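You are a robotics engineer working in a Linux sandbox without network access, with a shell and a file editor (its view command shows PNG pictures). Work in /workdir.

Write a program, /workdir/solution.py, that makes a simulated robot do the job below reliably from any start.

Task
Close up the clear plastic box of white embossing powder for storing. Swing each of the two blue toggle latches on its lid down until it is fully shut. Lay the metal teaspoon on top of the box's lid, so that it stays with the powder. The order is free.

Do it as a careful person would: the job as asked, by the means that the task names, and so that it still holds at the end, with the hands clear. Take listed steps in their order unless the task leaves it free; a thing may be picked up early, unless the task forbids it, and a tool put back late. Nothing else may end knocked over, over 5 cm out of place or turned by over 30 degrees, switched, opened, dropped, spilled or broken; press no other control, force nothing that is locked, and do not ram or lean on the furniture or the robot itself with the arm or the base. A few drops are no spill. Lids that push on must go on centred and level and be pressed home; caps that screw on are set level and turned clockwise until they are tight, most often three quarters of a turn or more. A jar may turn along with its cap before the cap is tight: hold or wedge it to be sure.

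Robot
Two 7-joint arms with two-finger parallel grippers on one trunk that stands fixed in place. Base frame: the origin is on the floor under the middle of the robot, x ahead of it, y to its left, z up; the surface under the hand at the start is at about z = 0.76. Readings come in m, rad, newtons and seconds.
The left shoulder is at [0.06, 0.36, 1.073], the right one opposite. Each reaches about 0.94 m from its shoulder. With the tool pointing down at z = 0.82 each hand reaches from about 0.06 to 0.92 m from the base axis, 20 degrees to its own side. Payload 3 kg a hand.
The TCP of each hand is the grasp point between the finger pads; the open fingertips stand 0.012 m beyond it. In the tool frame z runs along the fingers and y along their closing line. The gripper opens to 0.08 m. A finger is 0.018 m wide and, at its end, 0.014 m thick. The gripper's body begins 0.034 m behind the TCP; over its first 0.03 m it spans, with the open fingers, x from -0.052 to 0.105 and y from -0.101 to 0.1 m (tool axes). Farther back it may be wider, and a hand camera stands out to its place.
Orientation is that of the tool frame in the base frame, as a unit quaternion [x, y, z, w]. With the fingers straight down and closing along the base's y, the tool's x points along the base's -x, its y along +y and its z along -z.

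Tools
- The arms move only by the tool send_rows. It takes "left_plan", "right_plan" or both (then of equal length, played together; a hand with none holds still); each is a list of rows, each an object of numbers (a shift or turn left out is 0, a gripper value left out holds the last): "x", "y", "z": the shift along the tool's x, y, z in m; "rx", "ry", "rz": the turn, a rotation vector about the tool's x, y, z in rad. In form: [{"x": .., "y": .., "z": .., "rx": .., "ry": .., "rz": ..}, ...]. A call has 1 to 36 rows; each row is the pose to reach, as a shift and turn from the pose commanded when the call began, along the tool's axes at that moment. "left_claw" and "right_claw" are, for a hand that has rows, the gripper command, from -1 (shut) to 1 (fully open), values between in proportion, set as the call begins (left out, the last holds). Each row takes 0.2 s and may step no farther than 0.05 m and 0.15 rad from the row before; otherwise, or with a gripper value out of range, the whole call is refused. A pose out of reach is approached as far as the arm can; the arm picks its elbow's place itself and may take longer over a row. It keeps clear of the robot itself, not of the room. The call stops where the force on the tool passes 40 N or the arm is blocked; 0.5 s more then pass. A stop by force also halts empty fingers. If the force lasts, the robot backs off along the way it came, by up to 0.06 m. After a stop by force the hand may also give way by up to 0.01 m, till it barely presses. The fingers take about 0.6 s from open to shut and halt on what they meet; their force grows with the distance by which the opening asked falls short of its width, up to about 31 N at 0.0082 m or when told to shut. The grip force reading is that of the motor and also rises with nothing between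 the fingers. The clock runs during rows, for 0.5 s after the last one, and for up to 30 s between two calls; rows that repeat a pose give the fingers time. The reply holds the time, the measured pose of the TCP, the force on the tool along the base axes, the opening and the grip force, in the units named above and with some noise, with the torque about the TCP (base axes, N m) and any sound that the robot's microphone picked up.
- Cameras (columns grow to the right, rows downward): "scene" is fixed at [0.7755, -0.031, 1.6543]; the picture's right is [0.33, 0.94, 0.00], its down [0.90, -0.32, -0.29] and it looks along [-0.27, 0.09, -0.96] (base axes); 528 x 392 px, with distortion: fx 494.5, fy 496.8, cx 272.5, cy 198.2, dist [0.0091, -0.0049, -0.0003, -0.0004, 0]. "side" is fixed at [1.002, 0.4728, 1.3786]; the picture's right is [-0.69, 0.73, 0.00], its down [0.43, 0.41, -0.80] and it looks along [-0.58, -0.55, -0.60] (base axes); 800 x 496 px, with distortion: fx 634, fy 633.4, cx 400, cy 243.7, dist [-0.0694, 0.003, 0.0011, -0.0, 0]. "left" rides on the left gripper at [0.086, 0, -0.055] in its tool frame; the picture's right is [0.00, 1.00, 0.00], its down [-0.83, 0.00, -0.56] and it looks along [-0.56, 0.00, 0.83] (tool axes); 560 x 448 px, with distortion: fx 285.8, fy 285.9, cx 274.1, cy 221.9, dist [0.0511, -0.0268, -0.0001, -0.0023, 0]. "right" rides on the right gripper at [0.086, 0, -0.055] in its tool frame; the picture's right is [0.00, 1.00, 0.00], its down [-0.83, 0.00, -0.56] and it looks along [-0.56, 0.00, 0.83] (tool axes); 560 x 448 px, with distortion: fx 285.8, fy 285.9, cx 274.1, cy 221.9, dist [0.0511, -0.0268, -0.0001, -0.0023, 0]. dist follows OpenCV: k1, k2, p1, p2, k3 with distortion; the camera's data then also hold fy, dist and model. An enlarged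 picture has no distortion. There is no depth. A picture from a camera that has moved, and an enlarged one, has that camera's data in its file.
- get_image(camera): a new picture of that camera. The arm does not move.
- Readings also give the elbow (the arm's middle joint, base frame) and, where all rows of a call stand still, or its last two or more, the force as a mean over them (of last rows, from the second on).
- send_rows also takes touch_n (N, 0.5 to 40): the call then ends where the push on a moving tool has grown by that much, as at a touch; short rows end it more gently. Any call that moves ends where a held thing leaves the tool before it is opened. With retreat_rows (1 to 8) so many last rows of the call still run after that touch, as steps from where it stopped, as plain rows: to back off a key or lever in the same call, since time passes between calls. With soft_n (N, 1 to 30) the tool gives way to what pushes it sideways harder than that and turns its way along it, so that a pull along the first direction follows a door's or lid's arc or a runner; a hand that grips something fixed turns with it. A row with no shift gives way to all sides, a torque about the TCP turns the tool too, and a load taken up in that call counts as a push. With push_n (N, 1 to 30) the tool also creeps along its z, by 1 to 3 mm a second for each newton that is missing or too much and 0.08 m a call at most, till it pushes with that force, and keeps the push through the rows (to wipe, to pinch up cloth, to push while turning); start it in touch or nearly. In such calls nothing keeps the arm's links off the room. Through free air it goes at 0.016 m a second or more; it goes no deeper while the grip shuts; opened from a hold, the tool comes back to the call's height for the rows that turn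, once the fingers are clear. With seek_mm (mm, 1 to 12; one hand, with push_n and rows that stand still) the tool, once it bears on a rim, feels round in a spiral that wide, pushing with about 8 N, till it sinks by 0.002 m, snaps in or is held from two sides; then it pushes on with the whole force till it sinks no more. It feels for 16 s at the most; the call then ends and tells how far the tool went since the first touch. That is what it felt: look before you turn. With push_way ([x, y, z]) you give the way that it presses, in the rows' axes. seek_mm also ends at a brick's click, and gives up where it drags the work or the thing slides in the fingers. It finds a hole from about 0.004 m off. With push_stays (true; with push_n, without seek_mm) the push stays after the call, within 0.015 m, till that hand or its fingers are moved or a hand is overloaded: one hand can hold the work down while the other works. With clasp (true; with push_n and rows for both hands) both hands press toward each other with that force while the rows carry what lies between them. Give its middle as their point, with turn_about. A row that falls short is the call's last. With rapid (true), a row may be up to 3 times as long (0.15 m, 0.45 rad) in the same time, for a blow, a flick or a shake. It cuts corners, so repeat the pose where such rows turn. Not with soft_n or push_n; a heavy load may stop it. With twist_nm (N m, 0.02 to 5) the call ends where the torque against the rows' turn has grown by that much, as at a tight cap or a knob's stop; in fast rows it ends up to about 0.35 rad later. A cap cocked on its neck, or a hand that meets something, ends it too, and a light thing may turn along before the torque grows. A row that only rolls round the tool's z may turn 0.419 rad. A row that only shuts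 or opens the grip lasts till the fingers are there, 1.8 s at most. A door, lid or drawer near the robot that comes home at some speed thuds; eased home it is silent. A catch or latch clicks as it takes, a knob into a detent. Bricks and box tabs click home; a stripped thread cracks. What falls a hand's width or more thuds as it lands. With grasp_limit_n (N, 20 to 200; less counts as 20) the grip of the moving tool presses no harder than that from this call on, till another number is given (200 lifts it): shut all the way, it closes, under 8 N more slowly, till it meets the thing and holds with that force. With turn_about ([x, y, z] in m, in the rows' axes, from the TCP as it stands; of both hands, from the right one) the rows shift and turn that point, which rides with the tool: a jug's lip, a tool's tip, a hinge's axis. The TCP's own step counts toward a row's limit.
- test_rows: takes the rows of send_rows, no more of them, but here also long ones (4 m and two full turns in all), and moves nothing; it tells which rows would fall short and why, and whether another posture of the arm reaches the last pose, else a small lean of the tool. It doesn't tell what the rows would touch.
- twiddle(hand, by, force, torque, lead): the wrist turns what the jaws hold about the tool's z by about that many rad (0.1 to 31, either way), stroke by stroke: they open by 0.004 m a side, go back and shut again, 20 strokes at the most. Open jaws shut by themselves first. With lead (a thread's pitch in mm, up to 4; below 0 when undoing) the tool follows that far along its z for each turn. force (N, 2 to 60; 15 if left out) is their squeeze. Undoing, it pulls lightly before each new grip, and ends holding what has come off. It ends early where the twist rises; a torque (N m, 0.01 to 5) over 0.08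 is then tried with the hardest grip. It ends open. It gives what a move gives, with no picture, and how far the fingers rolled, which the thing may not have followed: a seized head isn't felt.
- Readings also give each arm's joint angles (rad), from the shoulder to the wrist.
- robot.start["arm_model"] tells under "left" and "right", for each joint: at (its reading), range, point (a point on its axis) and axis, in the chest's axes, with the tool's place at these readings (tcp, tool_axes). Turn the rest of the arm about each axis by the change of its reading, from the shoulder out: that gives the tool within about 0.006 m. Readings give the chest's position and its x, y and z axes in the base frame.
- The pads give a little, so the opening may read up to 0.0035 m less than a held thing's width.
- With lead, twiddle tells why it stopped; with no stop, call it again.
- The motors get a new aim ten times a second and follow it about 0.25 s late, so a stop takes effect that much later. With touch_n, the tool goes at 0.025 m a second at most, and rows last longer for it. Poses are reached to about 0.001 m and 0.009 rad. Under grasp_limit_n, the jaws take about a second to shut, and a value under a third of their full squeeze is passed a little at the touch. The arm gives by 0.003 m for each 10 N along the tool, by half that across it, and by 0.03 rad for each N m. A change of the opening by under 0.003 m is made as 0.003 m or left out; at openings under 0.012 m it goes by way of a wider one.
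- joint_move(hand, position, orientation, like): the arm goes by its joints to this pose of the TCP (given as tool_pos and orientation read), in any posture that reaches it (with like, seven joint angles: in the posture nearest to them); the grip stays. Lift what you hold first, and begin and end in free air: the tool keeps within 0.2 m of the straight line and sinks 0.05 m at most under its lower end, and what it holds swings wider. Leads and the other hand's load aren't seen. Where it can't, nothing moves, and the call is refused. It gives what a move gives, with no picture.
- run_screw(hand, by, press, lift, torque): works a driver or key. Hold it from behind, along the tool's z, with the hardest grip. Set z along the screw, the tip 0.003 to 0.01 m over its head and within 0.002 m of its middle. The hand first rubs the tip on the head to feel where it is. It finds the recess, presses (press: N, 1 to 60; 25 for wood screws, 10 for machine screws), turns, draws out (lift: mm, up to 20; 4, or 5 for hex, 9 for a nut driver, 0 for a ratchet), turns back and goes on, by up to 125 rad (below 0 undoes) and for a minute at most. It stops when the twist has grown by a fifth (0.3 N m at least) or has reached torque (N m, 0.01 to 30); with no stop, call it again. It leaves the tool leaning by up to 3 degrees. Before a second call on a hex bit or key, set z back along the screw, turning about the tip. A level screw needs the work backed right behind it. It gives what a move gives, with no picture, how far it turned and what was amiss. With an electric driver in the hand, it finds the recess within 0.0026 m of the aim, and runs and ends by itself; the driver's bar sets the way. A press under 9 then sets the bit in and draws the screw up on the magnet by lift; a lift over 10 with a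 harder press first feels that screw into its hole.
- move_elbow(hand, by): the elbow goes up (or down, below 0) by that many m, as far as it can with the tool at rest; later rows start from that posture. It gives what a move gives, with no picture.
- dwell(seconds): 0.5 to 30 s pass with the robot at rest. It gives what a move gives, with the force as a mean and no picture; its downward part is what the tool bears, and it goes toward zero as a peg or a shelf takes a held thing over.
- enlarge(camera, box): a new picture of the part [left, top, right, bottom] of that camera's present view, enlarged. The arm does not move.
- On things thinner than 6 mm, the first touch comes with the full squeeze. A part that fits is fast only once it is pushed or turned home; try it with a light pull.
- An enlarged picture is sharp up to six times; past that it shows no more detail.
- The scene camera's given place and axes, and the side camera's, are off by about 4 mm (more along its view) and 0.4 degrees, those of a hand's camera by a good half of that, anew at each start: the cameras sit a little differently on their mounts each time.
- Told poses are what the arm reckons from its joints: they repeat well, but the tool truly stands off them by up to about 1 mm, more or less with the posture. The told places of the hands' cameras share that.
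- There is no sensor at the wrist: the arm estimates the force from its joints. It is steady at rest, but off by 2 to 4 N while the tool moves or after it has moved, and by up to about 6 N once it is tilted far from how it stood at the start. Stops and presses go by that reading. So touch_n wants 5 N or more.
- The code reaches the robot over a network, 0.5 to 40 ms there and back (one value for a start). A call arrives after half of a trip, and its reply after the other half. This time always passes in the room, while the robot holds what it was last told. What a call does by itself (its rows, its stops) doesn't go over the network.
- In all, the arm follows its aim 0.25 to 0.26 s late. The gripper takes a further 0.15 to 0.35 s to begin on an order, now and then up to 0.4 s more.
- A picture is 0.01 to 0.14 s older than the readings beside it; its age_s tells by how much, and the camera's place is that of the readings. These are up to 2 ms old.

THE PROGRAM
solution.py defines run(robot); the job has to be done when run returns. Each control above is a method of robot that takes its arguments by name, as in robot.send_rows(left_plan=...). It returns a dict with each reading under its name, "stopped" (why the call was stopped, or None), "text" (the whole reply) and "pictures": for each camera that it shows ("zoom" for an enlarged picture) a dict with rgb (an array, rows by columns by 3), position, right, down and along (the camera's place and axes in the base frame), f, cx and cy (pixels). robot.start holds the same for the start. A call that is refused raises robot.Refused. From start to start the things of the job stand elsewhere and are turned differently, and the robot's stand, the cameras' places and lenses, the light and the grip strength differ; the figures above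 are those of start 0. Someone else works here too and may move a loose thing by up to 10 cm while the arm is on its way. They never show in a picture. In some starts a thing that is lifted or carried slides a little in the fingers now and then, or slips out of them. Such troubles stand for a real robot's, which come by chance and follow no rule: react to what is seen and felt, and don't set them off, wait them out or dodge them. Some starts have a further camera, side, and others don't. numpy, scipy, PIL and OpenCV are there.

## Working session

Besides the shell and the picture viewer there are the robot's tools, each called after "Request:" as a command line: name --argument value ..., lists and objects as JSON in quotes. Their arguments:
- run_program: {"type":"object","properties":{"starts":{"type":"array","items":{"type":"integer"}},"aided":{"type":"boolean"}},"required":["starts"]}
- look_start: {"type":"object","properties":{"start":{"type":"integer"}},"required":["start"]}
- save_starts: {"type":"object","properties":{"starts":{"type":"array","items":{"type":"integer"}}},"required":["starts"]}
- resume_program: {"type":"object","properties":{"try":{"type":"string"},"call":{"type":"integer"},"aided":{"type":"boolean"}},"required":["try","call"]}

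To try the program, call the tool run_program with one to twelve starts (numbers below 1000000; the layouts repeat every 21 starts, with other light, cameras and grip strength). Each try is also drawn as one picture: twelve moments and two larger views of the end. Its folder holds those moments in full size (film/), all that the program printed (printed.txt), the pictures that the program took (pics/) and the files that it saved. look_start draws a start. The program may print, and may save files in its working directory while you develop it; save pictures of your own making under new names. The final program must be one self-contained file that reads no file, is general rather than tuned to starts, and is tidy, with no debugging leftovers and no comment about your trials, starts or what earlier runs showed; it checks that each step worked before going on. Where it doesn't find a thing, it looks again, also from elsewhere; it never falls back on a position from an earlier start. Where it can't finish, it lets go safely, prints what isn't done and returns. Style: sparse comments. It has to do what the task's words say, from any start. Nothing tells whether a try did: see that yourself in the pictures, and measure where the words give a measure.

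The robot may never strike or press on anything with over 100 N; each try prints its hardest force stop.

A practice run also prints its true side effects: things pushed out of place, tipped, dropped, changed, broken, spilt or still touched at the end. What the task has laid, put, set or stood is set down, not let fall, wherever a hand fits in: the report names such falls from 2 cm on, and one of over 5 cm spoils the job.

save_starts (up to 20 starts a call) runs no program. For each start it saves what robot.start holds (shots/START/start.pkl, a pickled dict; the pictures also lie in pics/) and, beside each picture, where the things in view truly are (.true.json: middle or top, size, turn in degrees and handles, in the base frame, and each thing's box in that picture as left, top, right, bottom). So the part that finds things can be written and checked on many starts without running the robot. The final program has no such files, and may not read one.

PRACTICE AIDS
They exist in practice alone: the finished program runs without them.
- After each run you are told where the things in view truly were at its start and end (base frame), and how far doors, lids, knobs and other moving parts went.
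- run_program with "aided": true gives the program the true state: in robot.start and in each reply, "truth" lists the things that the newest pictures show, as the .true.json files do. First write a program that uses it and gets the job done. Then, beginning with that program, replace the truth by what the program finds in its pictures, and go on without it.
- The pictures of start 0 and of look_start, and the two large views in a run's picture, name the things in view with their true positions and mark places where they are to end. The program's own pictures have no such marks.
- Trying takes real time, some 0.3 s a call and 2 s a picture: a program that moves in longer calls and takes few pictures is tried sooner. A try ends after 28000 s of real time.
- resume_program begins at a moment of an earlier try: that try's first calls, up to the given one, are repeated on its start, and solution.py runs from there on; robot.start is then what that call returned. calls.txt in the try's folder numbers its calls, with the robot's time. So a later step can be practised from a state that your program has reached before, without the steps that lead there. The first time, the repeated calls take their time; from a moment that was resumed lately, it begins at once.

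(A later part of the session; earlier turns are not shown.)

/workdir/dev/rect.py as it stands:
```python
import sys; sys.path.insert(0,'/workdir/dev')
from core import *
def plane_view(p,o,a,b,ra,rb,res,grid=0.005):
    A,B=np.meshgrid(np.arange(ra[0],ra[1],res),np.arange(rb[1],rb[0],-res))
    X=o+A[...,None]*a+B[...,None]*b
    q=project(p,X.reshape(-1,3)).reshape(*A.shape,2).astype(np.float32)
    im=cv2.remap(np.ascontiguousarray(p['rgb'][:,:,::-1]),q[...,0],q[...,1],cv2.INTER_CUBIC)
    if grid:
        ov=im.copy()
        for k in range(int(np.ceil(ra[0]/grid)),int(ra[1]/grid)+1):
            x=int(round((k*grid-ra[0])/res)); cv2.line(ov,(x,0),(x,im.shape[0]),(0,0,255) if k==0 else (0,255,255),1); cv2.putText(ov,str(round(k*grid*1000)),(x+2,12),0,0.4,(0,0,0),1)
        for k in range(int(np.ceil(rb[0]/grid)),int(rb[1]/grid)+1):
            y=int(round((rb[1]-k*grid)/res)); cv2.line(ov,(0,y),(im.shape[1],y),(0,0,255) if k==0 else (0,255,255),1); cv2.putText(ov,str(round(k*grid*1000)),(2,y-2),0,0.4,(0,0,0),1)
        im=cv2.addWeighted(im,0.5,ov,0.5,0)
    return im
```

View /workdir/dev/v.png

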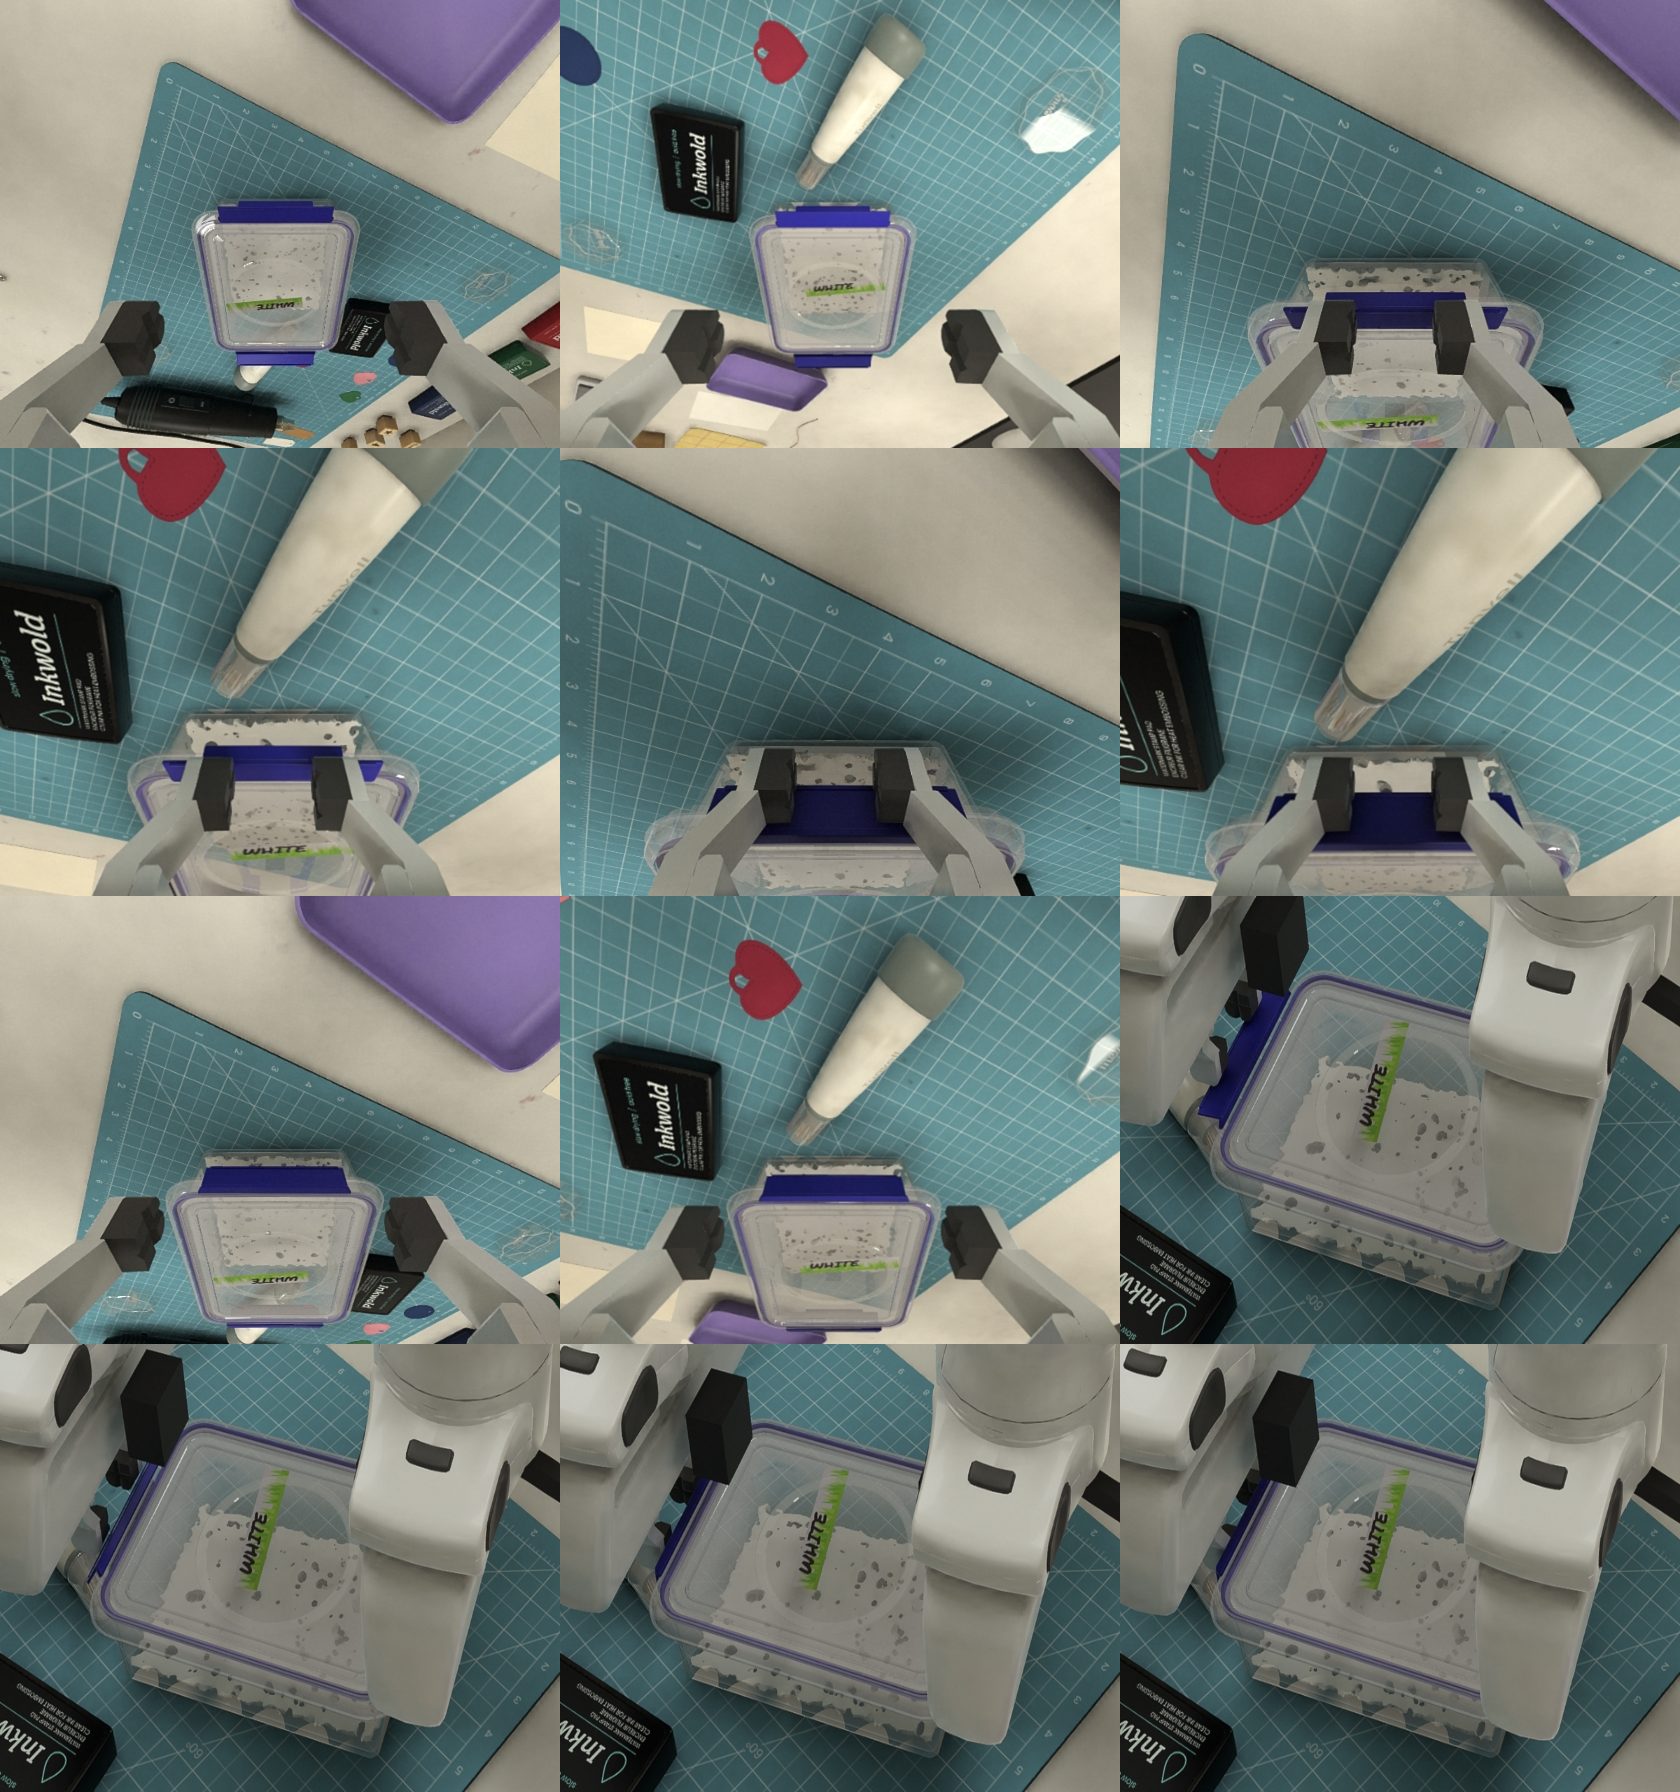

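```bash
cd /workdir; python3 - <<'E'
import pickle,cv2,numpy as np
ref=pickle.load(open('shots/0/start.pkl','rb'))['pictures']['left']['rgb']
ref=cv2.imread('runs/004_start0/l1.png')
ref=cv2.imread('runs/003_start0/pics/016_right.png')
g0=cv2.cvtColor(ref,cv2.COLOR_BGR2GRAY).astype(np.float32)
out=[]
for s in range(21):
    st=pickle.load(open(f'shots/{s}/start.pkl','rb'))
    for h in ('left','right'):
        p=st['pictures'][h]; g=cv2.cvtColor(p['rgb'],cv2.COLOR_RGB2GRAY).astype(np.float32)
        r=[]
        for poly in ([(108,320),(118,314),(150,314),(157,335),(150,378),(118,378),(80,400),(60,385),(95,345)],[(438,320),(428,314),(396,314),(389,335),(396,378),(428,378),(466,400),(486,385),(451,345)]):
            poly=np.array(poly); x0,y0=poly.min(0); x1,y1=poly.max(0)
            m=np.zeros(g0.shape,np.float32); cv2.fillPoly(m,[poly],1)
            res=cv2.matchTemplate(g[y0-35:y1+25,x0-25:x1+25],g0[y0:y1,x0:x1],cv2.TM_CCOEFF_NORMED,mask=m[y0:y1,x0:x1])
            _,mx,_,loc=cv2.minMaxLoc(res); r+=[loc[0]-25,loc[1]-35,round(mx,2)]
        out.append(r); print(s,h,r,p['cx'],p['cy'],p['dist'][:2], st['pictures']['scene']['f'])
out=np.array(out); print(out.mean(0),out.std(0))
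E
```

```text
0 left [-1, -9, 0.98, 5, -9, 0.98] 274.1 221.9 [ 0.0511 -0.0268] 494.5
0 right [0, 0, 0.98, 0, 0, 0.98] 274.1 221.9 [ 0.0511 -0.0268] 494.5
1 left [-4, -14, 0.98, -11, -14, 0.98] 274.1 221.9 [ 0.0511 -0.0268] 434.3
1 right [0, -3, 0.98, 11, -4, 0.99] 274.1 221.9 [ 0.0511 -0.0268] 434.3
2 left [-7, -11, 0.97, -11, -11, 0.99] 274.1 221.9 [ 0.0511 -0.0268] 535.4
2 right [-12, -4, 0.98, 9, -6, 0.97] 274.1 221.9 [ 0.0511 -0.0268] 535.4
3 left [6, -9, 0.98, 5, -9, 0.99] 274.1 221.9 [ 0.0511 -0.0268] 535.4
3 right [-13, 0, 0.98, 1, -1, 0.99] 274.1 221.9 [ 0.0511 -0.0268] 535.4
4 left [0, -8, 0.98, 0, -8, 0.98] 274.1 221.9 [ 0.0511 -0.0268] 493.3
4 right [-3, -2, 0.97, 3, -3, 0.98] 274.1 221.9 [ 0.0511 -0.0268] 493.3
5 left [-1, -10, 0.99, 15, -7, 0.99] 274.1 221.9 [ 0.0511 -0.0268] 535.4
5 right [-10, -1, 0.98, -6, -2, 0.99] 274.1 221.9 [ 0.0511 -0.0268] 535.4
6 left [-2, -4, 0.98, 9, -3, 0.97] 274.1 221.9 [ 0.0511 -0.0268] 518.4
6 right [-2, -7, 0.98, 18, -8, 0.96] 274.1 221.9 [ 0.0511 -0.0268] 518.4
7 left [-5, -9, 0.98, -5, -9, 0.98] 274.1 221.9 [ 0.0511 -0.0268] 481.1
7 right [2, -7, 0.97, 6, -9, 0.97] 274.1 221.9 [ 0.0511 -0.0268] 481.1
8 left [-5, -3, 0.97, 15, -3, 0.98] 274.1 221.9 [ 0.0511 -0.0268] 425.5
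8 right [-3, -2, 0.98, 4, -1, 0.98] 274.1 221.9 [ 0.0511 -0.0268] 425.5
9 left [-17, 10, 0.98, 10, 8, 0.99] 274.1 221.9 [ 0.0511 -0.0268] 535.4
9 right [-2, -9, 0.97, 6, -10, 0.97] 274.1 221.9 [ 0.0511 -0.0268] 535.4
10 left [-11, -3, 0.96, 0, -4, 0.98] 274.1 221.9 [ 0.0511 -0.0268] 535.4
10 right [-2, -7, 0.96, -11, -7, 0.99] 274.1 221.9 [ 0.0511 -0.0268] 535.4
11 left [-2, -8, 0.98, 14, -8, 0.97] 274.1 221.9 [ 0.0511 -0.0268] 535.4
11 right [6, -5, 0.98, 3, -3, 0.99] 274.1 221.9 [ 0.0511 -0.0268] 535.4
12 left [12, -13, 0.97, 11, -12, 0.99] 274.1 221.9 [ 0.0511 -0.0268] 535.4
12 right [-1, -12, 0.98, 3, -13, 0.97] 274.1 221.9 [ 0.0511 -0.0268] 535.4
13 left [5, -12, 0.98, 0, -13, 0.97] 274.1 221.9 [ 0.0511 -0.0268] 535.4
13 right [-6, 16, 0.97, 25, 7, 0.9] 274.1 221.9 [ 0.0511 -0.0268] 535.4
14 left [5, -14, 0.98, -4, -15, 0.98] 274.1 221.9 [ 0.0511 -0.0268] 535.4
14 right [-9, -4, 0.97, 4, -4, 0.98] 274.1 221.9 [ 0.0511 -0.0268] 535.4
15 left [-3, -10, 0.97, -2, -11, 0.99] 274.1 221.9 [ 0.0511 -0.0268] 535.4
15 right [-3, -2, 0.98, 4, -2, 0.99] 274.1 221.9 [ 0.0511 -0.0268] 535.4
16 left [-4, -4, 0.97, -2, -4, 0.98] 274.1 221.9 [ 0.0511 -0.0268] 441.1
16 right [2, -17, 0.97, -6, -18, 0.98] 274.1 221.9 [ 0.0511 -0.0268] 441.1
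17 left [3, -7, 0.99, 6, -6, 0.97] 274.1 221.9 [ 0.0511 -0.0268] 535.4
17 right [-4, -10, 0.96, -10, -11, 0.98] 274.1 221.9 [ 0.0511 -0.0268] 535.4
18 left [1, -5, 0.99, 8, -5, 0.99] 274.1 221.9 [ 0.0511 -0.0268] 535.4
18 right [8, -6, 0.97, 8, -6, 0.99] 274.1 221.9 [ 0.0511 -0.0268] 535.4
19 left [5, -10, 0.96, -6, -9, 0.98] 274.1 221.9 [ 0.0511 -0.0268] 532.1
19 right [1, 4, 0.97, 0, 3, 0.99] 274.1 221.9 [ 0.0511 -0.0268] 532.1
20 left [-2, -9, 0.98, 3, -8, 0.99] 274.1 221.9 [ 0.0511 -0.0268] 461.0
20 right [-2, -12, 0.97, -5, -13, 0.98] 274.1 221.9 [ 0.0511 -0.0268] 461.0
[-1.9047619  -6.          0.97547619  3.02380952 -6.45238095  0.97952381] [5.72300921e+00 6.13731755e+00 7.62276695e-03 8.06369907e+00
 5.42130884e+00 1.47925948e-02]
```

```bash
cd /workdir; python3 - <<'E'
import cv2,numpy as np
ims=[]
for s in range(0,21):
    for h in ('left','right'):
        im=cv2.resize(cv2.imread(f'shots/{s}/pics/000_{h}.png'),(280,224),interpolation=cv2.INTER_AREA); cv2.putText(im,f'{s}{h[0]}',(5,20),0,0.6,(0,0,255),2); ims.append(im)
cv2.imwrite('dev/v.png',np.vstack([np.hstack(ims[i:i+6]) for i in range(0,len(ims),6)]))
E
```

```text
(no output)
```

View /workdir/dev/v.png

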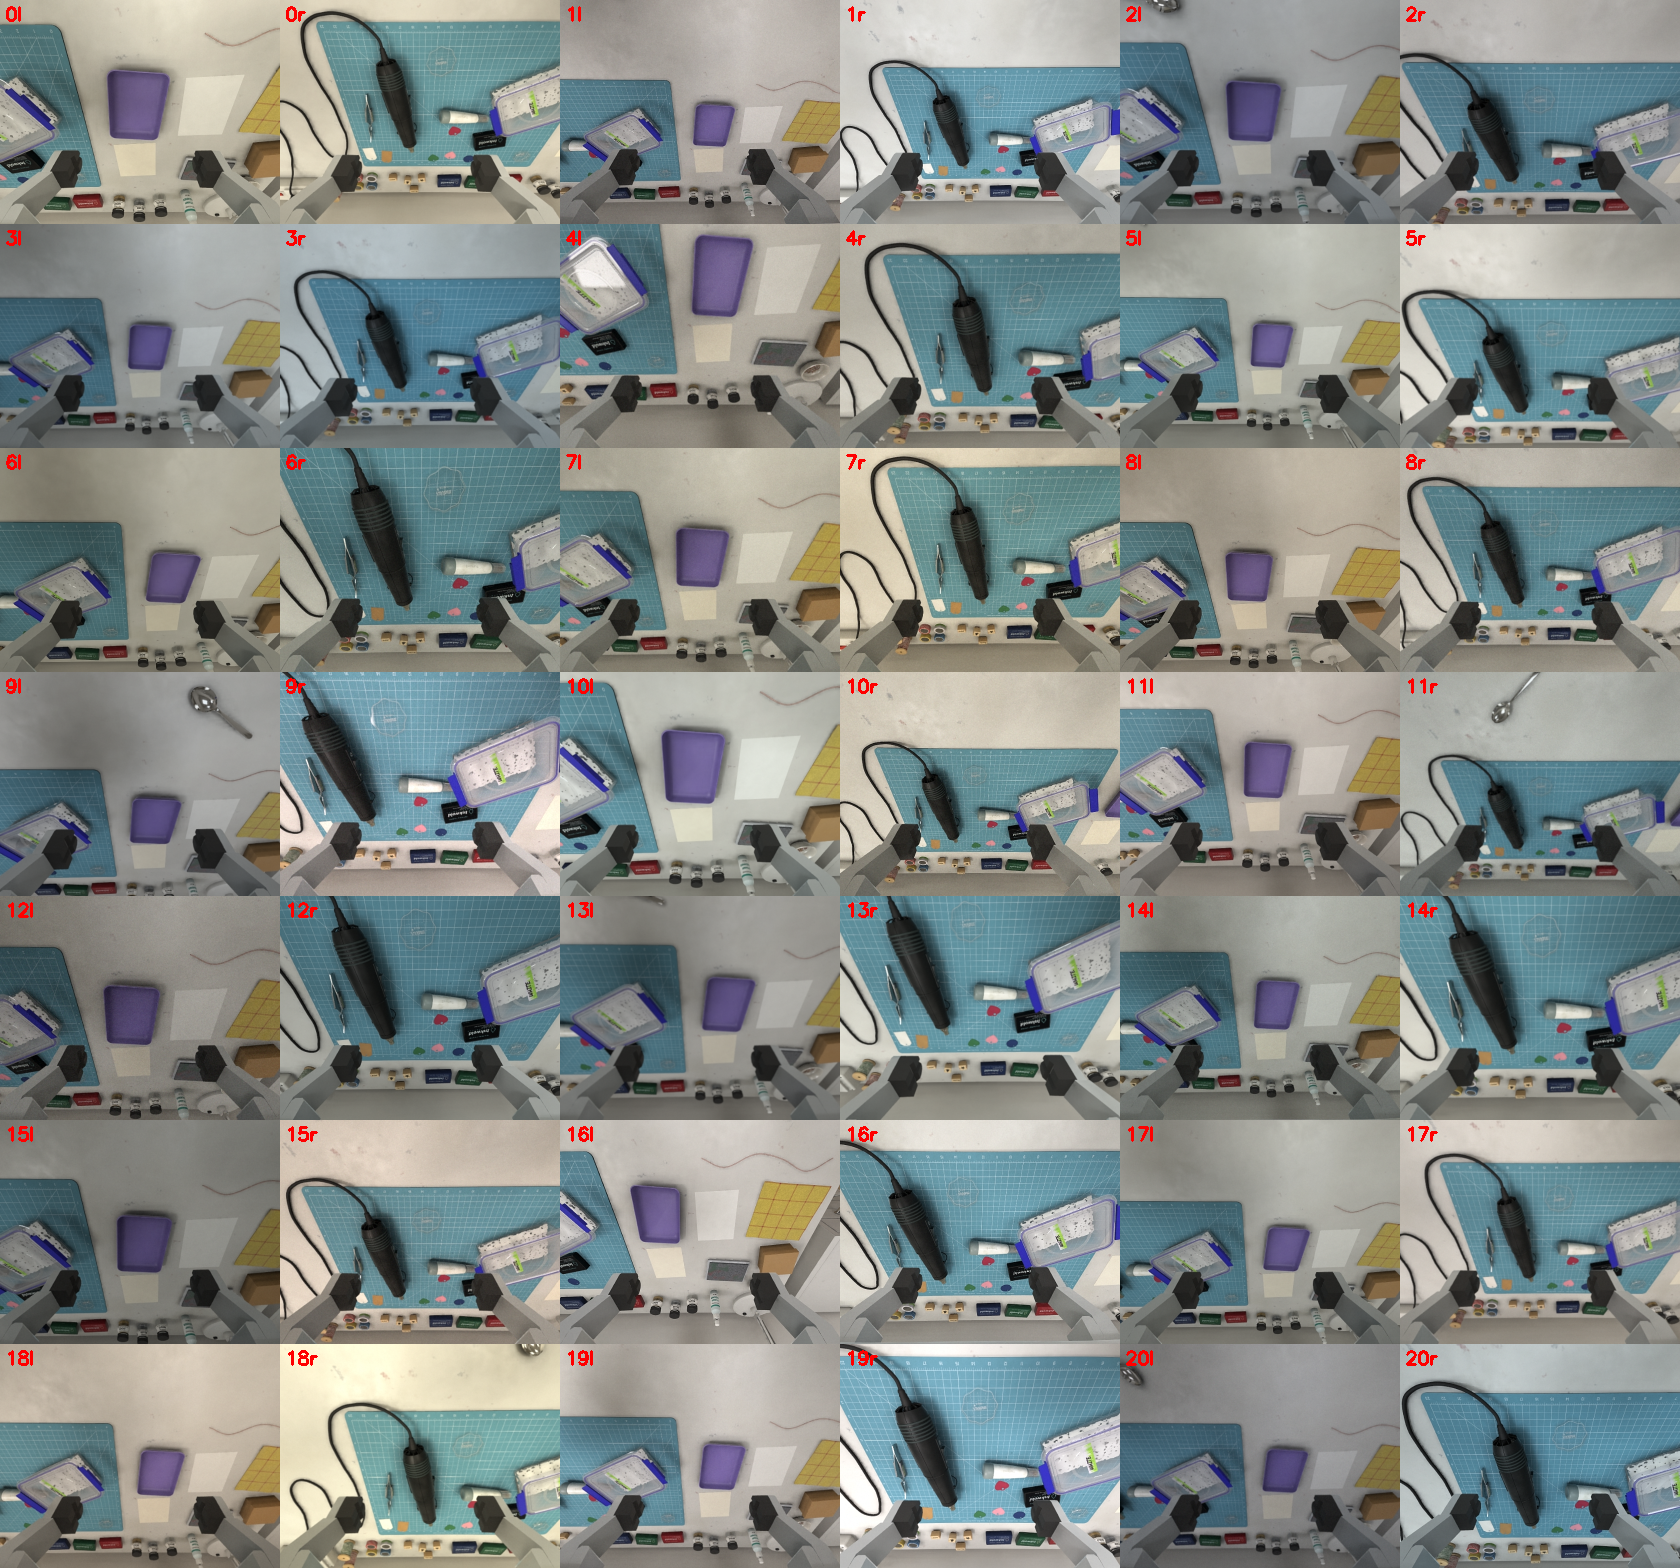

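Request:
save_starts --starts '[21,22,23,24,25,26,27,28,29,30,31,32,33,34,35,36,37,38,39,40]'

```text
shots/21: start.pkl, pics/000_scene.true.json, pics/000_right.true.json, pics/000_left.true.json, pics/000_side.true.json
shots/22: start.pkl, pics/000_scene.true.json, pics/000_right.true.json, pics/000_left.true.json, pics/000_side.true.json
shots/23: start.pkl, pics/000_scene.true.json, pics/000_right.true.json, pics/000_left.true.json, pics/000_side.true.json
shots/24: start.pkl, pics/000_scene.true.json, pics/000_right.true.json, pics/000_left.true.json, pics/000_side.true.json
shots/25: start.pkl, pics/000_scene.true.json, pics/000_right.true.json, pics/000_left.true.json, pics/000_side.true.json
shots/26: start.pkl, pics/000_scene.true.json, pics/000_right.true.json, pics/000_left.true.json, pics/000_side.true.json
shots/27: start.pkl, pics/000_scene.true.json, pics/000_right.true.json, pics/000_left.true.json, pics/000_side.true.json
shots/28: start.pkl, pics/000_scene.true.json, pics/000_right.true.json, pics/000_left.true.json, pics/000_side.true.json
shots/29: start.pkl, pics/000_scene.true.json, pics/000_right.true.json, pics/000_left.true.json, pics/000_side.true.json
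shots/30: start.pkl, pics/000_scene.true.json, pics/000_right.true.json, pics/000_left.true.json, pics/000_side.true.json
shots/31: start.pkl, pics/000_scene.true.json, pics/000_right.true.json, pics/000_left.true.json, pics/000_side.true.json
shots/32: start.pkl, pics/000_scene.true.json, pics/000_right.true.json, pics/000_left.true.json, pics/000_side.true.json
shots/33: start.pkl, pics/000_scene.true.json, pics/000_right.true.json, pics/000_left.true.json, pics/000_side.true.json
shots/34: start.pkl, pics/000_scene.true.json, pics/000_right.true.json, pics/000_left.true.json, pics/000_side.true.json
shots/35: start.pkl, pics/000_scene.true.json, pics/000_right.true.json, pics/000_left.true.json, pics/000_side.true.json
shots/36: start.pkl, pics/000_scene.true.json, pics/000_right.true.json, pics/000_left.true.json, pics/000_side.true.json
shots/37: start.pkl, pics/000_scene.true.json, pics/000_right.true.json, pics/000_left.true.json, pics/000_side.true.json
shots/38: start.pkl, pics/000_scene.true.json, pics/000_right.true.json, pics/000_left.true.json, pics/000_side.true.json
shots/39: start.pkl, pics/000_scene.true.json, pics/000_right.true.json, pics/000_left.true.json, pics/000_side.true.json
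shots/40: start.pkl, pics/000_scene.true.json, pics/000_right.true.json, pics/000_left.true.json, pics/000_side.true.json
```

Request:
save_starts --starts '[41,42,43,44,45,46,47,48,49,50,51,52,53,54,55,56,57,58,59,60]'

```text
shots/41: start.pkl, pics/000_scene.true.json, pics/000_right.true.json, pics/000_left.true.json, pics/000_side.true.json
shots/42: start.pkl, pics/000_scene.true.json, pics/000_right.true.json, pics/000_left.true.json, pics/000_side.true.json
shots/43: start.pkl, pics/000_scene.true.json, pics/000_right.true.json, pics/000_left.true.json, pics/000_side.true.json
shots/44: start.pkl, pics/000_scene.true.json, pics/000_right.true.json, pics/000_left.true.json, pics/000_side.true.json
shots/45: start.pkl, pics/000_scene.true.json, pics/000_right.true.json, pics/000_left.true.json, pics/000_side.true.json
shots/46: start.pkl, pics/000_scene.true.json, pics/000_right.true.json, pics/000_left.true.json, pics/000_side.true.json
shots/47: start.pkl, pics/000_scene.true.json, pics/000_right.true.json, pics/000_left.true.json, pics/000_side.true.json
shots/48: start.pkl, pics/000_scene.true.json, pics/000_right.true.json, pics/000_left.true.json, pics/000_side.true.json
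shots/49: start.pkl, pics/000_scene.true.json, pics/000_right.true.json, pics/000_left.true.json, pics/000_side.true.json
shots/50: start.pkl, pics/000_scene.true.json, pics/000_right.true.json, pics/000_left.true.json, pics/000_side.true.json
shots/51: start.pkl, pics/000_scene.true.json, pics/000_right.true.json, pics/000_left.true.json, pics/000_side.true.json
shots/52: start.pkl, pics/000_scene.true.json, pics/000_right.true.json, pics/000_left.true.json, pics/000_side.true.json
shots/53: start.pkl, pics/000_scene.true.json, pics/000_right.true.json, pics/000_left.true.json, pics/000_side.true.json
shots/54: start.pkl, pics/000_scene.true.json, pics/000_right.true.json, pics/000_left.true.json, pics/000_side.true.json
shots/55: start.pkl, pics/000_scene.true.json, pics/000_right.true.json, pics/000_left.true.json, pics/000_side.true.json
shots/56: start.pkl, pics/000_scene.true.json, pics/000_right.true.json, pics/000_left.true.json, pics/000_side.true.json
shots/57: start.pkl, pics/000_scene.true.json, pics/000_right.true.json, pics/000_left.true.json, pics/000_side.true.json
shots/58: start.pkl, pics/000_scene.true.json, pics/000_right.true.json, pics/000_left.true.json, pics/000_side.true.json
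shots/59: start.pkl, pics/000_scene.true.json, pics/000_right.true.json, pics/000_left.true.json, pics/000_side.true.json
shots/60: start.pkl, pics/000_scene.true.json, pics/000_right.true.json, pics/000_left.true.json, pics/000_side.true.json
```

```bash
cd /workdir; python3 - <<'E'
import sys; sys.path.insert(0,'/workdir/dev')
from rect import *
ims=[]
for s,h in ((20,'left'),(15,'right')):
    st=pickle.load(open(f'shots/{s}/start.pkl','rb')); p=st['pictures'][h]
    o=np.array(st[h+'_tool_pos']); R=Rot.from_quat(st[h+'_orientation']).as_matrix()
    print(R.T@(p['position']-o))
    ims.append(plane_view(p,o+R[:,0]*0.009,R[:,1],R[:,2],(-0.08,0.08),(-0.04,0.02),0.0001,0.005))
cv2.imwrite('dev/v.png',np.vstack(ims))
for s in range(21,61):
    st=pickle.load(open(f'shots/{s}/start.pkl','rb')); print(s,list(st['pictures']),[st['pictures'][c]['rgb'].shape for c in st['pictures']],st['pictures']['left']['f'],st['pictures']['scene']['position'],st['left_tool_pos'],st['left_grip_width'])
E
```

```text
[ 0.08620211  0.0003552  -0.0547    ]
[ 0.0864  0.0009 -0.0551]
21 ['scene', 'right', 'left', 'side'] [(392, 528, 3), (448, 560, 3), (448, 560, 3), (496, 800, 3)] 285.8 [ 0.5122 -0.1103  1.674 ] [0.5098, 0.2453, 1.024] 0.08
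22 ['scene', 'right', 'left', 'side'] [(392, 528, 3), (448, 560, 3), (448, 560, 3), (496, 800, 3)] 285.8 [0.364  0.208  1.6512] [0.6221, 0.313, 1.0145] 0.0799
23 ['scene', 'right', 'left', 'side'] [(392, 528, 3), (448, 560, 3), (448, 560, 3), (496, 800, 3)] 285.8 [ 0.472  -0.0279  1.6598] [0.5365, 0.2448, 1.0104] 0.0801
24 ['scene', 'right', 'left', 'side'] [(392, 528, 3), (448, 560, 3), (448, 560, 3), (496, 800, 3)] 285.8 [ 0.553  -0.0447  2.0943] [0.4889, 0.2943, 0.9994] 0.08
25 ['scene', 'right', 'left', 'side'] [(392, 528, 3), (448, 560, 3), (448, 560, 3), (496, 800, 3)] 285.8 [0.4161 0.092  1.644 ] [0.6115, 0.1882, 0.9859] 0.08
26 ['scene', 'right', 'left', 'side'] [(392, 528, 3), (448, 560, 3), (448, 560, 3), (496, 800, 3)] 285.8 [0.4486 0.0813 1.6572] [0.6088, 0.2456, 1.0461] 0.0799
27 ['scene', 'right', 'left', 'side'] [(392, 528, 3), (448, 560, 3), (448, 560, 3), (496, 800, 3)] 285.8 [ 0.4724 -0.3456  1.685 ] [0.5258, 0.2539, 0.9907] 0.08
28 ['scene', 'right', 'left', 'side'] [(392, 528, 3), (448, 560, 3), (448, 560, 3), (496, 800, 3)] 285.8 [0.6327 0.0504 1.6648] [0.5089, 0.2833, 0.9762] 0.08
29 ['scene', 'right', 'left', 'side'] [(392, 528, 3), (448, 560, 3), (448, 560, 3), (496, 800, 3)] 285.8 [0.4735 0.0781 1.7007] [0.6517, 0.2296, 0.9605] 0.08
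30 ['scene', 'right', 'left', 'side'] [(392, 528, 3), (448, 560, 3), (448, 560, 3), (496, 800, 3)] 285.8 [ 0.7782 -0.0126  1.7301] [0.6153, 0.2841, 0.9942] 0.08
31 ['scene', 'right', 'left', 'side'] [(392, 528, 3), (448, 560, 3), (448, 560, 3), (496, 800, 3)] 285.8 [ 0.7418 -0.0605  1.6684] [0.5704, 0.301, 1.0592] 0.0801
32 ['scene', 'right', 'left', 'side'] [(392, 528, 3), (448, 560, 3), (448, 560, 3), (496, 800, 3)] 285.8 [0.7032 0.0435 1.6939] [0.4872, 0.1908, 1.0173] 0.0799
33 ['scene', 'right', 'left', 'side'] [(392, 528, 3), (448, 560, 3), (448, 560, 3), (496, 800, 3)] 285.8 [0.4006 0.0371 1.6458] [0.4989, 0.2805, 1.0619] 0.0801
34 ['scene', 'right', 'left', 'side'] [(392, 528, 3), (448, 560, 3), (448, 560, 3), (496, 800, 3)] 285.8 [ 0.5794 -0.0526  1.672 ] [0.4948, 0.2812, 0.9993] 0.08
35 ['scene', 'right', 'left', 'side'] [(392, 528, 3), (448, 560, 3), (448, 560, 3), (496, 800, 3)] 285.8 [ 0.2931 -0.0249  1.6196] [0.5092, 0.1868, 1.0133] 0.08
36 ['scene', 'right', 'left', 'side'] [(392, 528, 3), (448, 560, 3), (448, 560, 3), (496, 800, 3)] 285.8 [0.5178 0.1021 1.6634] [0.5327, 0.2567, 1.0573] 0.0799
37 ['scene', 'right', 'left', 'side'] [(392, 528, 3), (448, 560, 3), (448, 560, 3), (496, 800, 3)] 285.8 [0.7312 0.0947 1.7024] [0.5168, 0.3264, 1.0389] 0.08
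38 ['scene', 'right', 'left', 'side'] [(392, 528, 3), (448, 560, 3), (448, 560, 3), (496, 800, 3)] 285.8 [0.6268 0.0493 1.7021] [0.537, 0.2496, 1.0106] 0.08
39 ['scene', 'right', 'left', 'side'] [(392, 528, 3), (448, 560, 3), (448, 560, 3), (496, 800, 3)] 285.8 [ 0.7339 -0.3306  1.6298] [0.6221, 0.1394, 1.0426] 0.0799
40 ['scene', 'right', 'left', 'side'] [(392, 528, 3), (448, 560, 3), (448, 560, 3), (496, 800, 3)] 285.8 [0.6769 0.284  1.655 ] [0.4507, 0.2945, 1.0165] 0.08
41 ['scene', 'right', 'left', 'side'] [(392, 528, 3), (448, 560, 3), (448, 560, 3), (496, 800, 3)] 285.8 [0.5496 0.1532 1.6537] [0.6214, 0.2639, 1.0359] 0.08
42 ['scene', 'right', 'left', 'side'] [(392, 528, 3), (448, 560, 3), (448, 560, 3), (496, 800, 3)] 285.8 [ 0.5181 -0.1193  1.6744] [0.5503, 0.2962, 1.0422] 0.0801
43 ['scene', 'right', 'left', 'side'] [(392, 528, 3), (448, 560, 3), (448, 560, 3), (496, 800, 3)] 285.8 [0.4615 0.0329 1.676 ] [0.5479, 0.282, 0.9866] 0.08
44 ['scene', 'right', 'left', 'side'] [(392, 528, 3), (448, 560, 3), (448, 560, 3), (496, 800, 3)] 285.8 [0.528  0.0024 1.6361] [0.6394, 0.2318, 1.0384] 0.0799
45 ['scene', 'right', 'left', 'side'] [(392, 528, 3), (448, 560, 3), (448, 560, 3), (496, 800, 3)] 285.8 [ 0.2186 -0.0523  1.6724] [0.6116, 0.3277, 1.0037] 0.0801
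46 ['scene', 'right', 'left', 'side'] [(392, 528, 3), (448, 560, 3), (448, 560, 3), (496, 800, 3)] 285.8 [ 0.6437 -0.137   1.6516] [0.6228, 0.1635, 1.0298] 0.08
47 ['scene', 'right', 'left', 'side'] [(392, 528, 3), (448, 560, 3), (448, 560, 3), (496, 800, 3)] 285.8 [0.5457 0.0745 1.6686] [0.5121, 0.2385, 0.9658] 0.0799
48 ['scene', 'right', 'left', 'side'] [(392, 528, 3), (448, 560, 3), (448, 560, 3), (496, 800, 3)] 285.8 [ 0.6742 -0.0928  1.7124] [0.5944, 0.1772, 0.9992] 0.0801
49 ['scene', 'right', 'left', 'side'] [(392, 528, 3), (448, 560, 3), (448, 560, 3), (496, 800, 3)] 285.8 [ 0.6711 -0.2269  1.63  ] [0.4923, 0.1951, 1.0531] 0.08
50 ['scene', 'right', 'left', 'side'] [(392, 528, 3), (448, 560, 3), (448, 560, 3), (496, 800, 3)] 285.8 [0.7054 0.011  1.6925] [0.5298, 0.1901, 0.9571] 0.0799
51 ['scene', 'right', 'left', 'side'] [(392, 528, 3), (448, 560, 3), (448, 560, 3), (496, 800, 3)] 285.8 [ 0.7082 -0.0446  1.7821] [0.5948, 0.2869, 0.9943] 0.08
52 ['scene', 'right', 'left', 'side'] [(392, 528, 3), (448, 560, 3), (448, 560, 3), (496, 800, 3)] 285.8 [ 0.2704 -0.1779  1.6685] [0.5953, 0.2037, 1.0244] 0.08
53 ['scene', 'right', 'left', 'side'] [(392, 528, 3), (448, 560, 3), (448, 560, 3), (496, 800, 3)] 285.8 [ 0.6899 -0.0101  1.7125] [0.6337, 0.216, 1.0355] 0.08
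54 ['scene', 'right', 'left', 'side'] [(392, 528, 3), (448, 560, 3), (448, 560, 3), (496, 800, 3)] 285.8 [ 0.4776 -0.017   1.6601] [0.5909, 0.2543, 1.0589] 0.0799
55 ['scene', 'right', 'left', 'side'] [(392, 528, 3), (448, 560, 3), (448, 560, 3), (496, 800, 3)] 285.8 [ 0.511  -0.022   1.6385] [0.5874, 0.2888, 1.0029] 0.0801
56 ['scene', 'right', 'left', 'side'] [(392, 528, 3), (448, 560, 3), (448, 560, 3), (496, 800, 3)] 285.8 [ 0.4144 -0.2848  1.6053] [0.5357, 0.1874, 1.0042] 0.0799
57 ['scene', 'right', 'left', 'side'] [(392, 528, 3), (448, 560, 3), (448, 560, 3), (496, 800, 3)] 285.8 [ 0.4301 -0.0656  1.6541] [0.5404, 0.1545, 0.9715] 0.0799
58 ['scene', 'right', 'left', 'side'] [(392, 528, 3), (448, 560, 3), (448, 560, 3), (496, 800, 3)] 285.8 [0.6132 0.0798 1.7361] [0.476, 0.2852, 0.9977] 0.0801
59 ['scene', 'right', 'left', 'side'] [(392, 528, 3), (448, 560, 3), (448, 560, 3), (496, 800, 3)] 285.8 [0.2263 0.0753 1.6501] [0.5765, 0.3344, 1.04] 0.0799
60 ['scene', 'right', 'left', 'side'] [(392, 528, 3), (448, 560, 3), (448, 560, 3), (496, 800, 3)] 285.8 [0.5178 0.0881 1.6628] [0.6264, 0.1741, 0.9755] 0.08
```

View /workdir/dev/v.png

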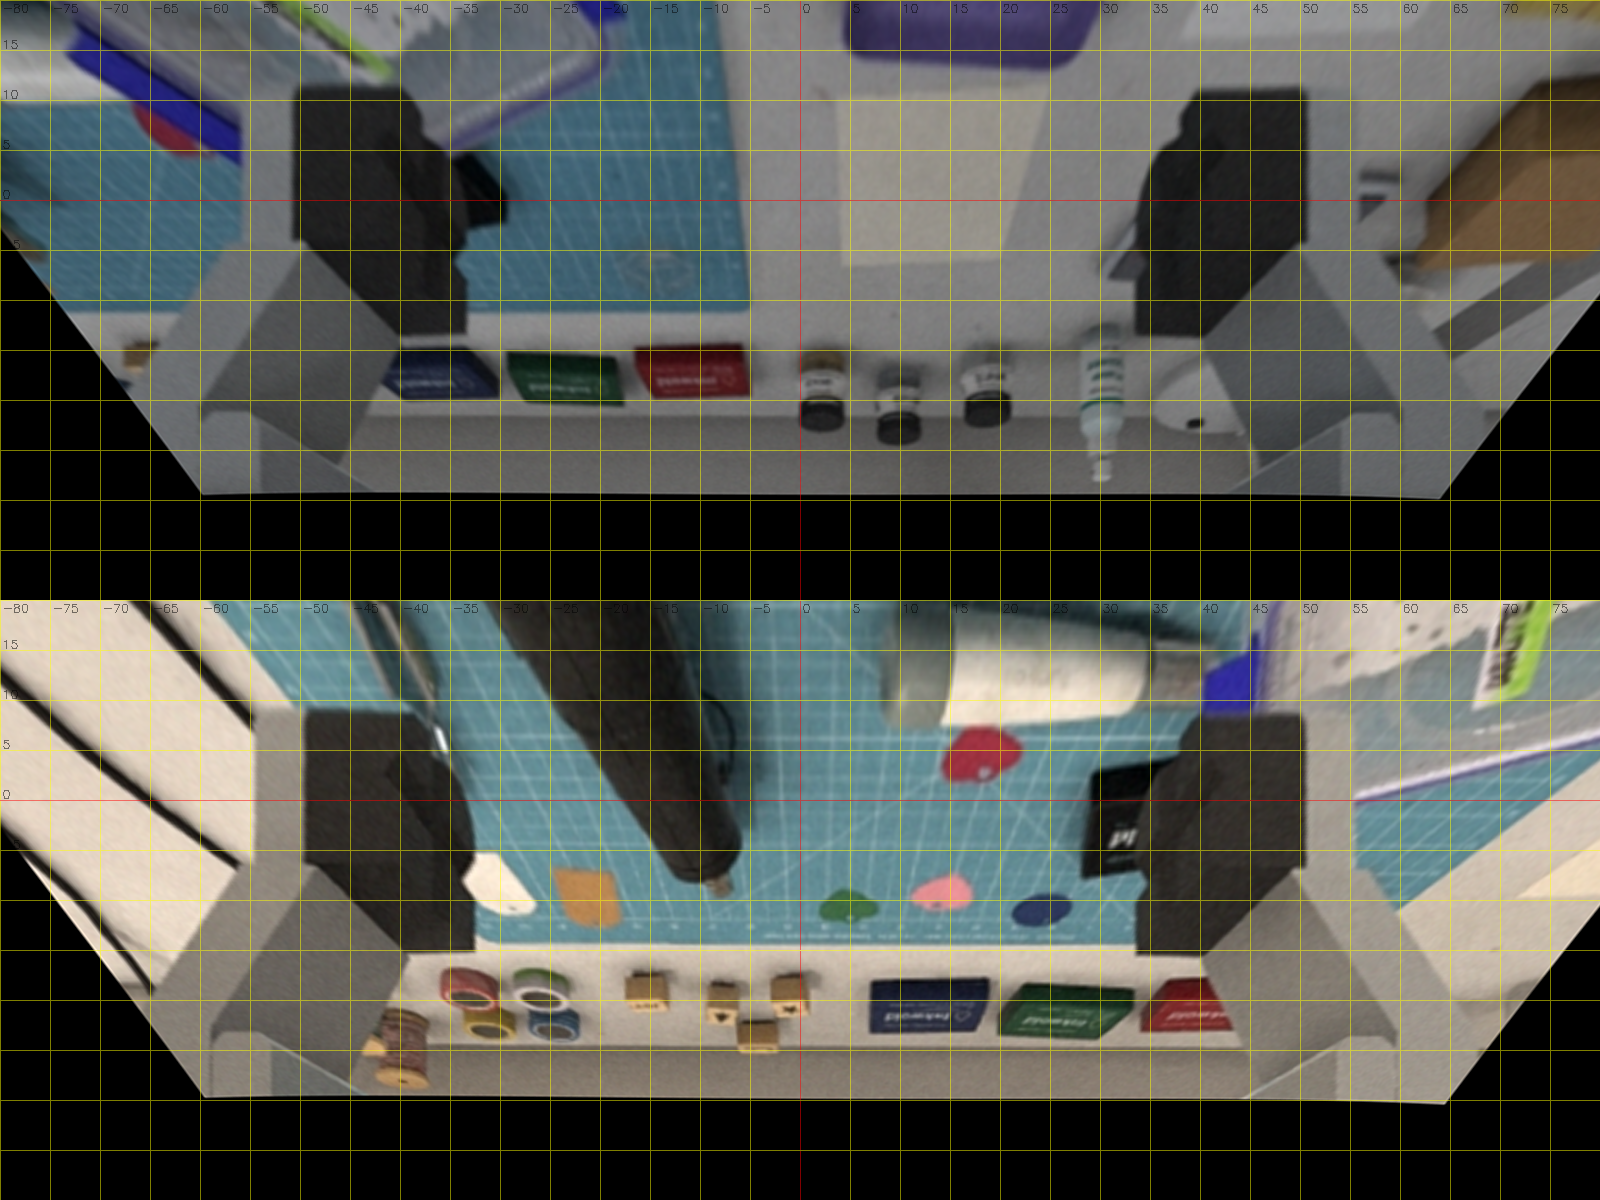

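```bash
cd /workdir; cat > dev/p1.py <<'E'
import cv2
import numpy as np
from scipy.optimize import minimize
from scipy.spatial.transform import Rotation

UP = np.array([0.0, 0.0, 1.0])
TABLE_Z = 0.76

# Outline (y, z; mm) of an open finger on its camera-side face: the black pad and the grey bone behind it.
FINGER_PAD = [(41, 8), (50.3, 8), (50.3, -5.2), (49.3, -5.2), (40.5, -13.9), (37.5, -11.5), (37.5, 0)]
FINGER_BONE = [(50.3, 8), (54, 8), (54, -6), (58, -12), (46, -19), (40.5, -13.9), (49.3, -5.2), (50.3, -5.2)]


class View:
    """A picture and its camera."""

    def __init__(self, picture):
        self.rgb = np.ascontiguousarray(picture["rgb"][..., :3], np.uint8)
        self.position = np.array(picture["position"], float)
        self.axes = np.column_stack([picture[k] for k in ("right", "down", "along")]).astype(float)
        self.focal = np.array([picture["f"], picture.get("fy", picture["f"])], float)
        self.centre = np.array([picture["cx"], picture["cy"]], float)
        dist = picture.get("dist")
        self.dist = np.zeros(5) if dist is None else np.array(dist, float)

    def project(self, points):
        """Pixels of points; those behind the camera or far outside its view land off the picture."""
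        local = (np.asarray(points, float) - self.position) @ self.axes
        depth = np.maximum(local[..., 2], 1e-4)
        x, y = local[..., 0] / depth, local[..., 1] / depth
        k1, k2, p1, p2, k3 = self.dist
        r2 = x * x + y * y
        gain = 1 + r2 * (k1 + r2 * (k2 + r2 * k3))
        bent = np.stack([x * gain + 2 * p1 * x * y + p2 * (r2 + 2 * x * x),
                         y * gain + 2 * p2 * x * y + p1 * (r2 + 2 * y * y)], -1)
        return np.where((r2 < 2.5)[..., None], bent * self.focal + self.centre, -1e3)

    def sample(self, image, points):
        """The image's values at a grid of points, and which of them are in the picture."""
        pixels = self.project(points).astype(np.float32)
        inside = ((pixels >= 0) & (pixels <= np.array(image.shape[1::-1]) - 1)).all(-1)
        return cv2.remap(image, pixels, None, cv2.INTER_LINEAR, borderMode=cv2.BORDER_REPLICATE), inside


def grid(origin, along, across, half_along, half_across, step):
    a = np.arange(-round(half_along / step), round(half_along / step) + 1) * step
    b = np.arange(-round(half_across / step), round(half_across / step) + 1) * step
    return origin + a[None, :, None] * along + b[:, None, None] * across


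def mount_error(view, tcp, frame):
    step = 0.00025
    shape = (201, 561)
    pad, bone = np.zeros(shape, np.float32), np.zeros(shape, np.float32)
    for side in (-1, 1):
        for layer, outline in ((pad, FINGER_PAD), (bone, FINGER_BONE)):
            pixels = np.array(outline) * [side, 1] / 1000 / step + [280, 100]
            cv2.fillPoly(layer, [np.round(pixels * 16).astype(np.int32)], 1, shift=4)
    inner = np.s_[20:-50, 40:-40]
    mask, pattern = np.maximum(pad, bone)[inner], (bone + 1 - pad)[inner]
    shade = np.log(cv2.cvtColor(view.rgb, cv2.COLOR_RGB2GRAY).astype(np.float32) + 20)
    face = grid(tcp + 0.009 * frame[:, 0], frame[:, 1], frame[:, 2], 280 * step, 140 * step, step)
    best = (0.0, np.zeros(3))
    for advance in np.arange(-0.016, 0.0161, 0.0005):
        ahead = advance * view.axes[:, 2]
        match = cv2.matchTemplate(view.sample(shade, face - ahead)[0], pattern, cv2.TM_CCOEFF_NORMED, mask=mask)
        _, score, _, (col, row) = cv2.minMaxLoc(np.nan_to_num(match, posinf=0))
        if score > best[0]:
            best = (score, frame.T @ ahead - step * np.array([0, col - 40, row - 60]))
    return best
E
python3 - <<'E'
import sys,pickle,time; sys.path.insert(0,'/workdir/dev')
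from p1 import *
np.set_printoptions(precision=2,suppress=True,linewidth=150)
out=[];t=time.time()
for s in range(61):
    st=pickle.load(open(f'shots/{s}/start.pkl','rb'))
    for h in ('left','right'):
        v=View(st['pictures'][h]); R=Rotation.from_quat(st[h+'_orientation']).as_matrix()
        sc,e=mount_error(v,np.array(st[h+'_tool_pos']),R)
        out.append([sc,*(v.axes.T@R@e*1000),*(e*1000)])
print(time.time()-t)
out=np.array(out); print(out[[0,1,18,27]]); print('min',out.min(0),'\nmax',out.max(0),'\nmean',out.mean(0),'\nstd',out.std(0)); print(out[0::2].mean(0),out[1::2].mean(0))
E
```

```text
221.0205433368683
[[ 0.96 -0.    0.14 -0.21 -0.   -0.   -0.25]
 [ 0.95  1.51 -3.24 -1.75  3.66  1.5   0.38]
 [ 0.97  1.   -1.97  4.39 -0.84  1.    4.74]
 [ 0.94 -3.   -2.67  6.93 -1.69 -3.    7.23]]
min [ 0.94 -3.75 -4.5  -7.27 -3.37 -3.75 -4.61] 
max [0.97 4.5  2.39 6.93 7.32 4.49 7.23] 
mean [ 0.96  0.25 -0.8  -0.61  1.    0.25 -0.06] 
std [0.01 1.67 1.35 2.57 2.02 1.67 2.08]
[ 0.96  0.11 -0.71 -0.64  0.95  0.11 -0.13] [ 0.95  0.38 -0.89 -0.58  1.06  0.39  0.02]
```

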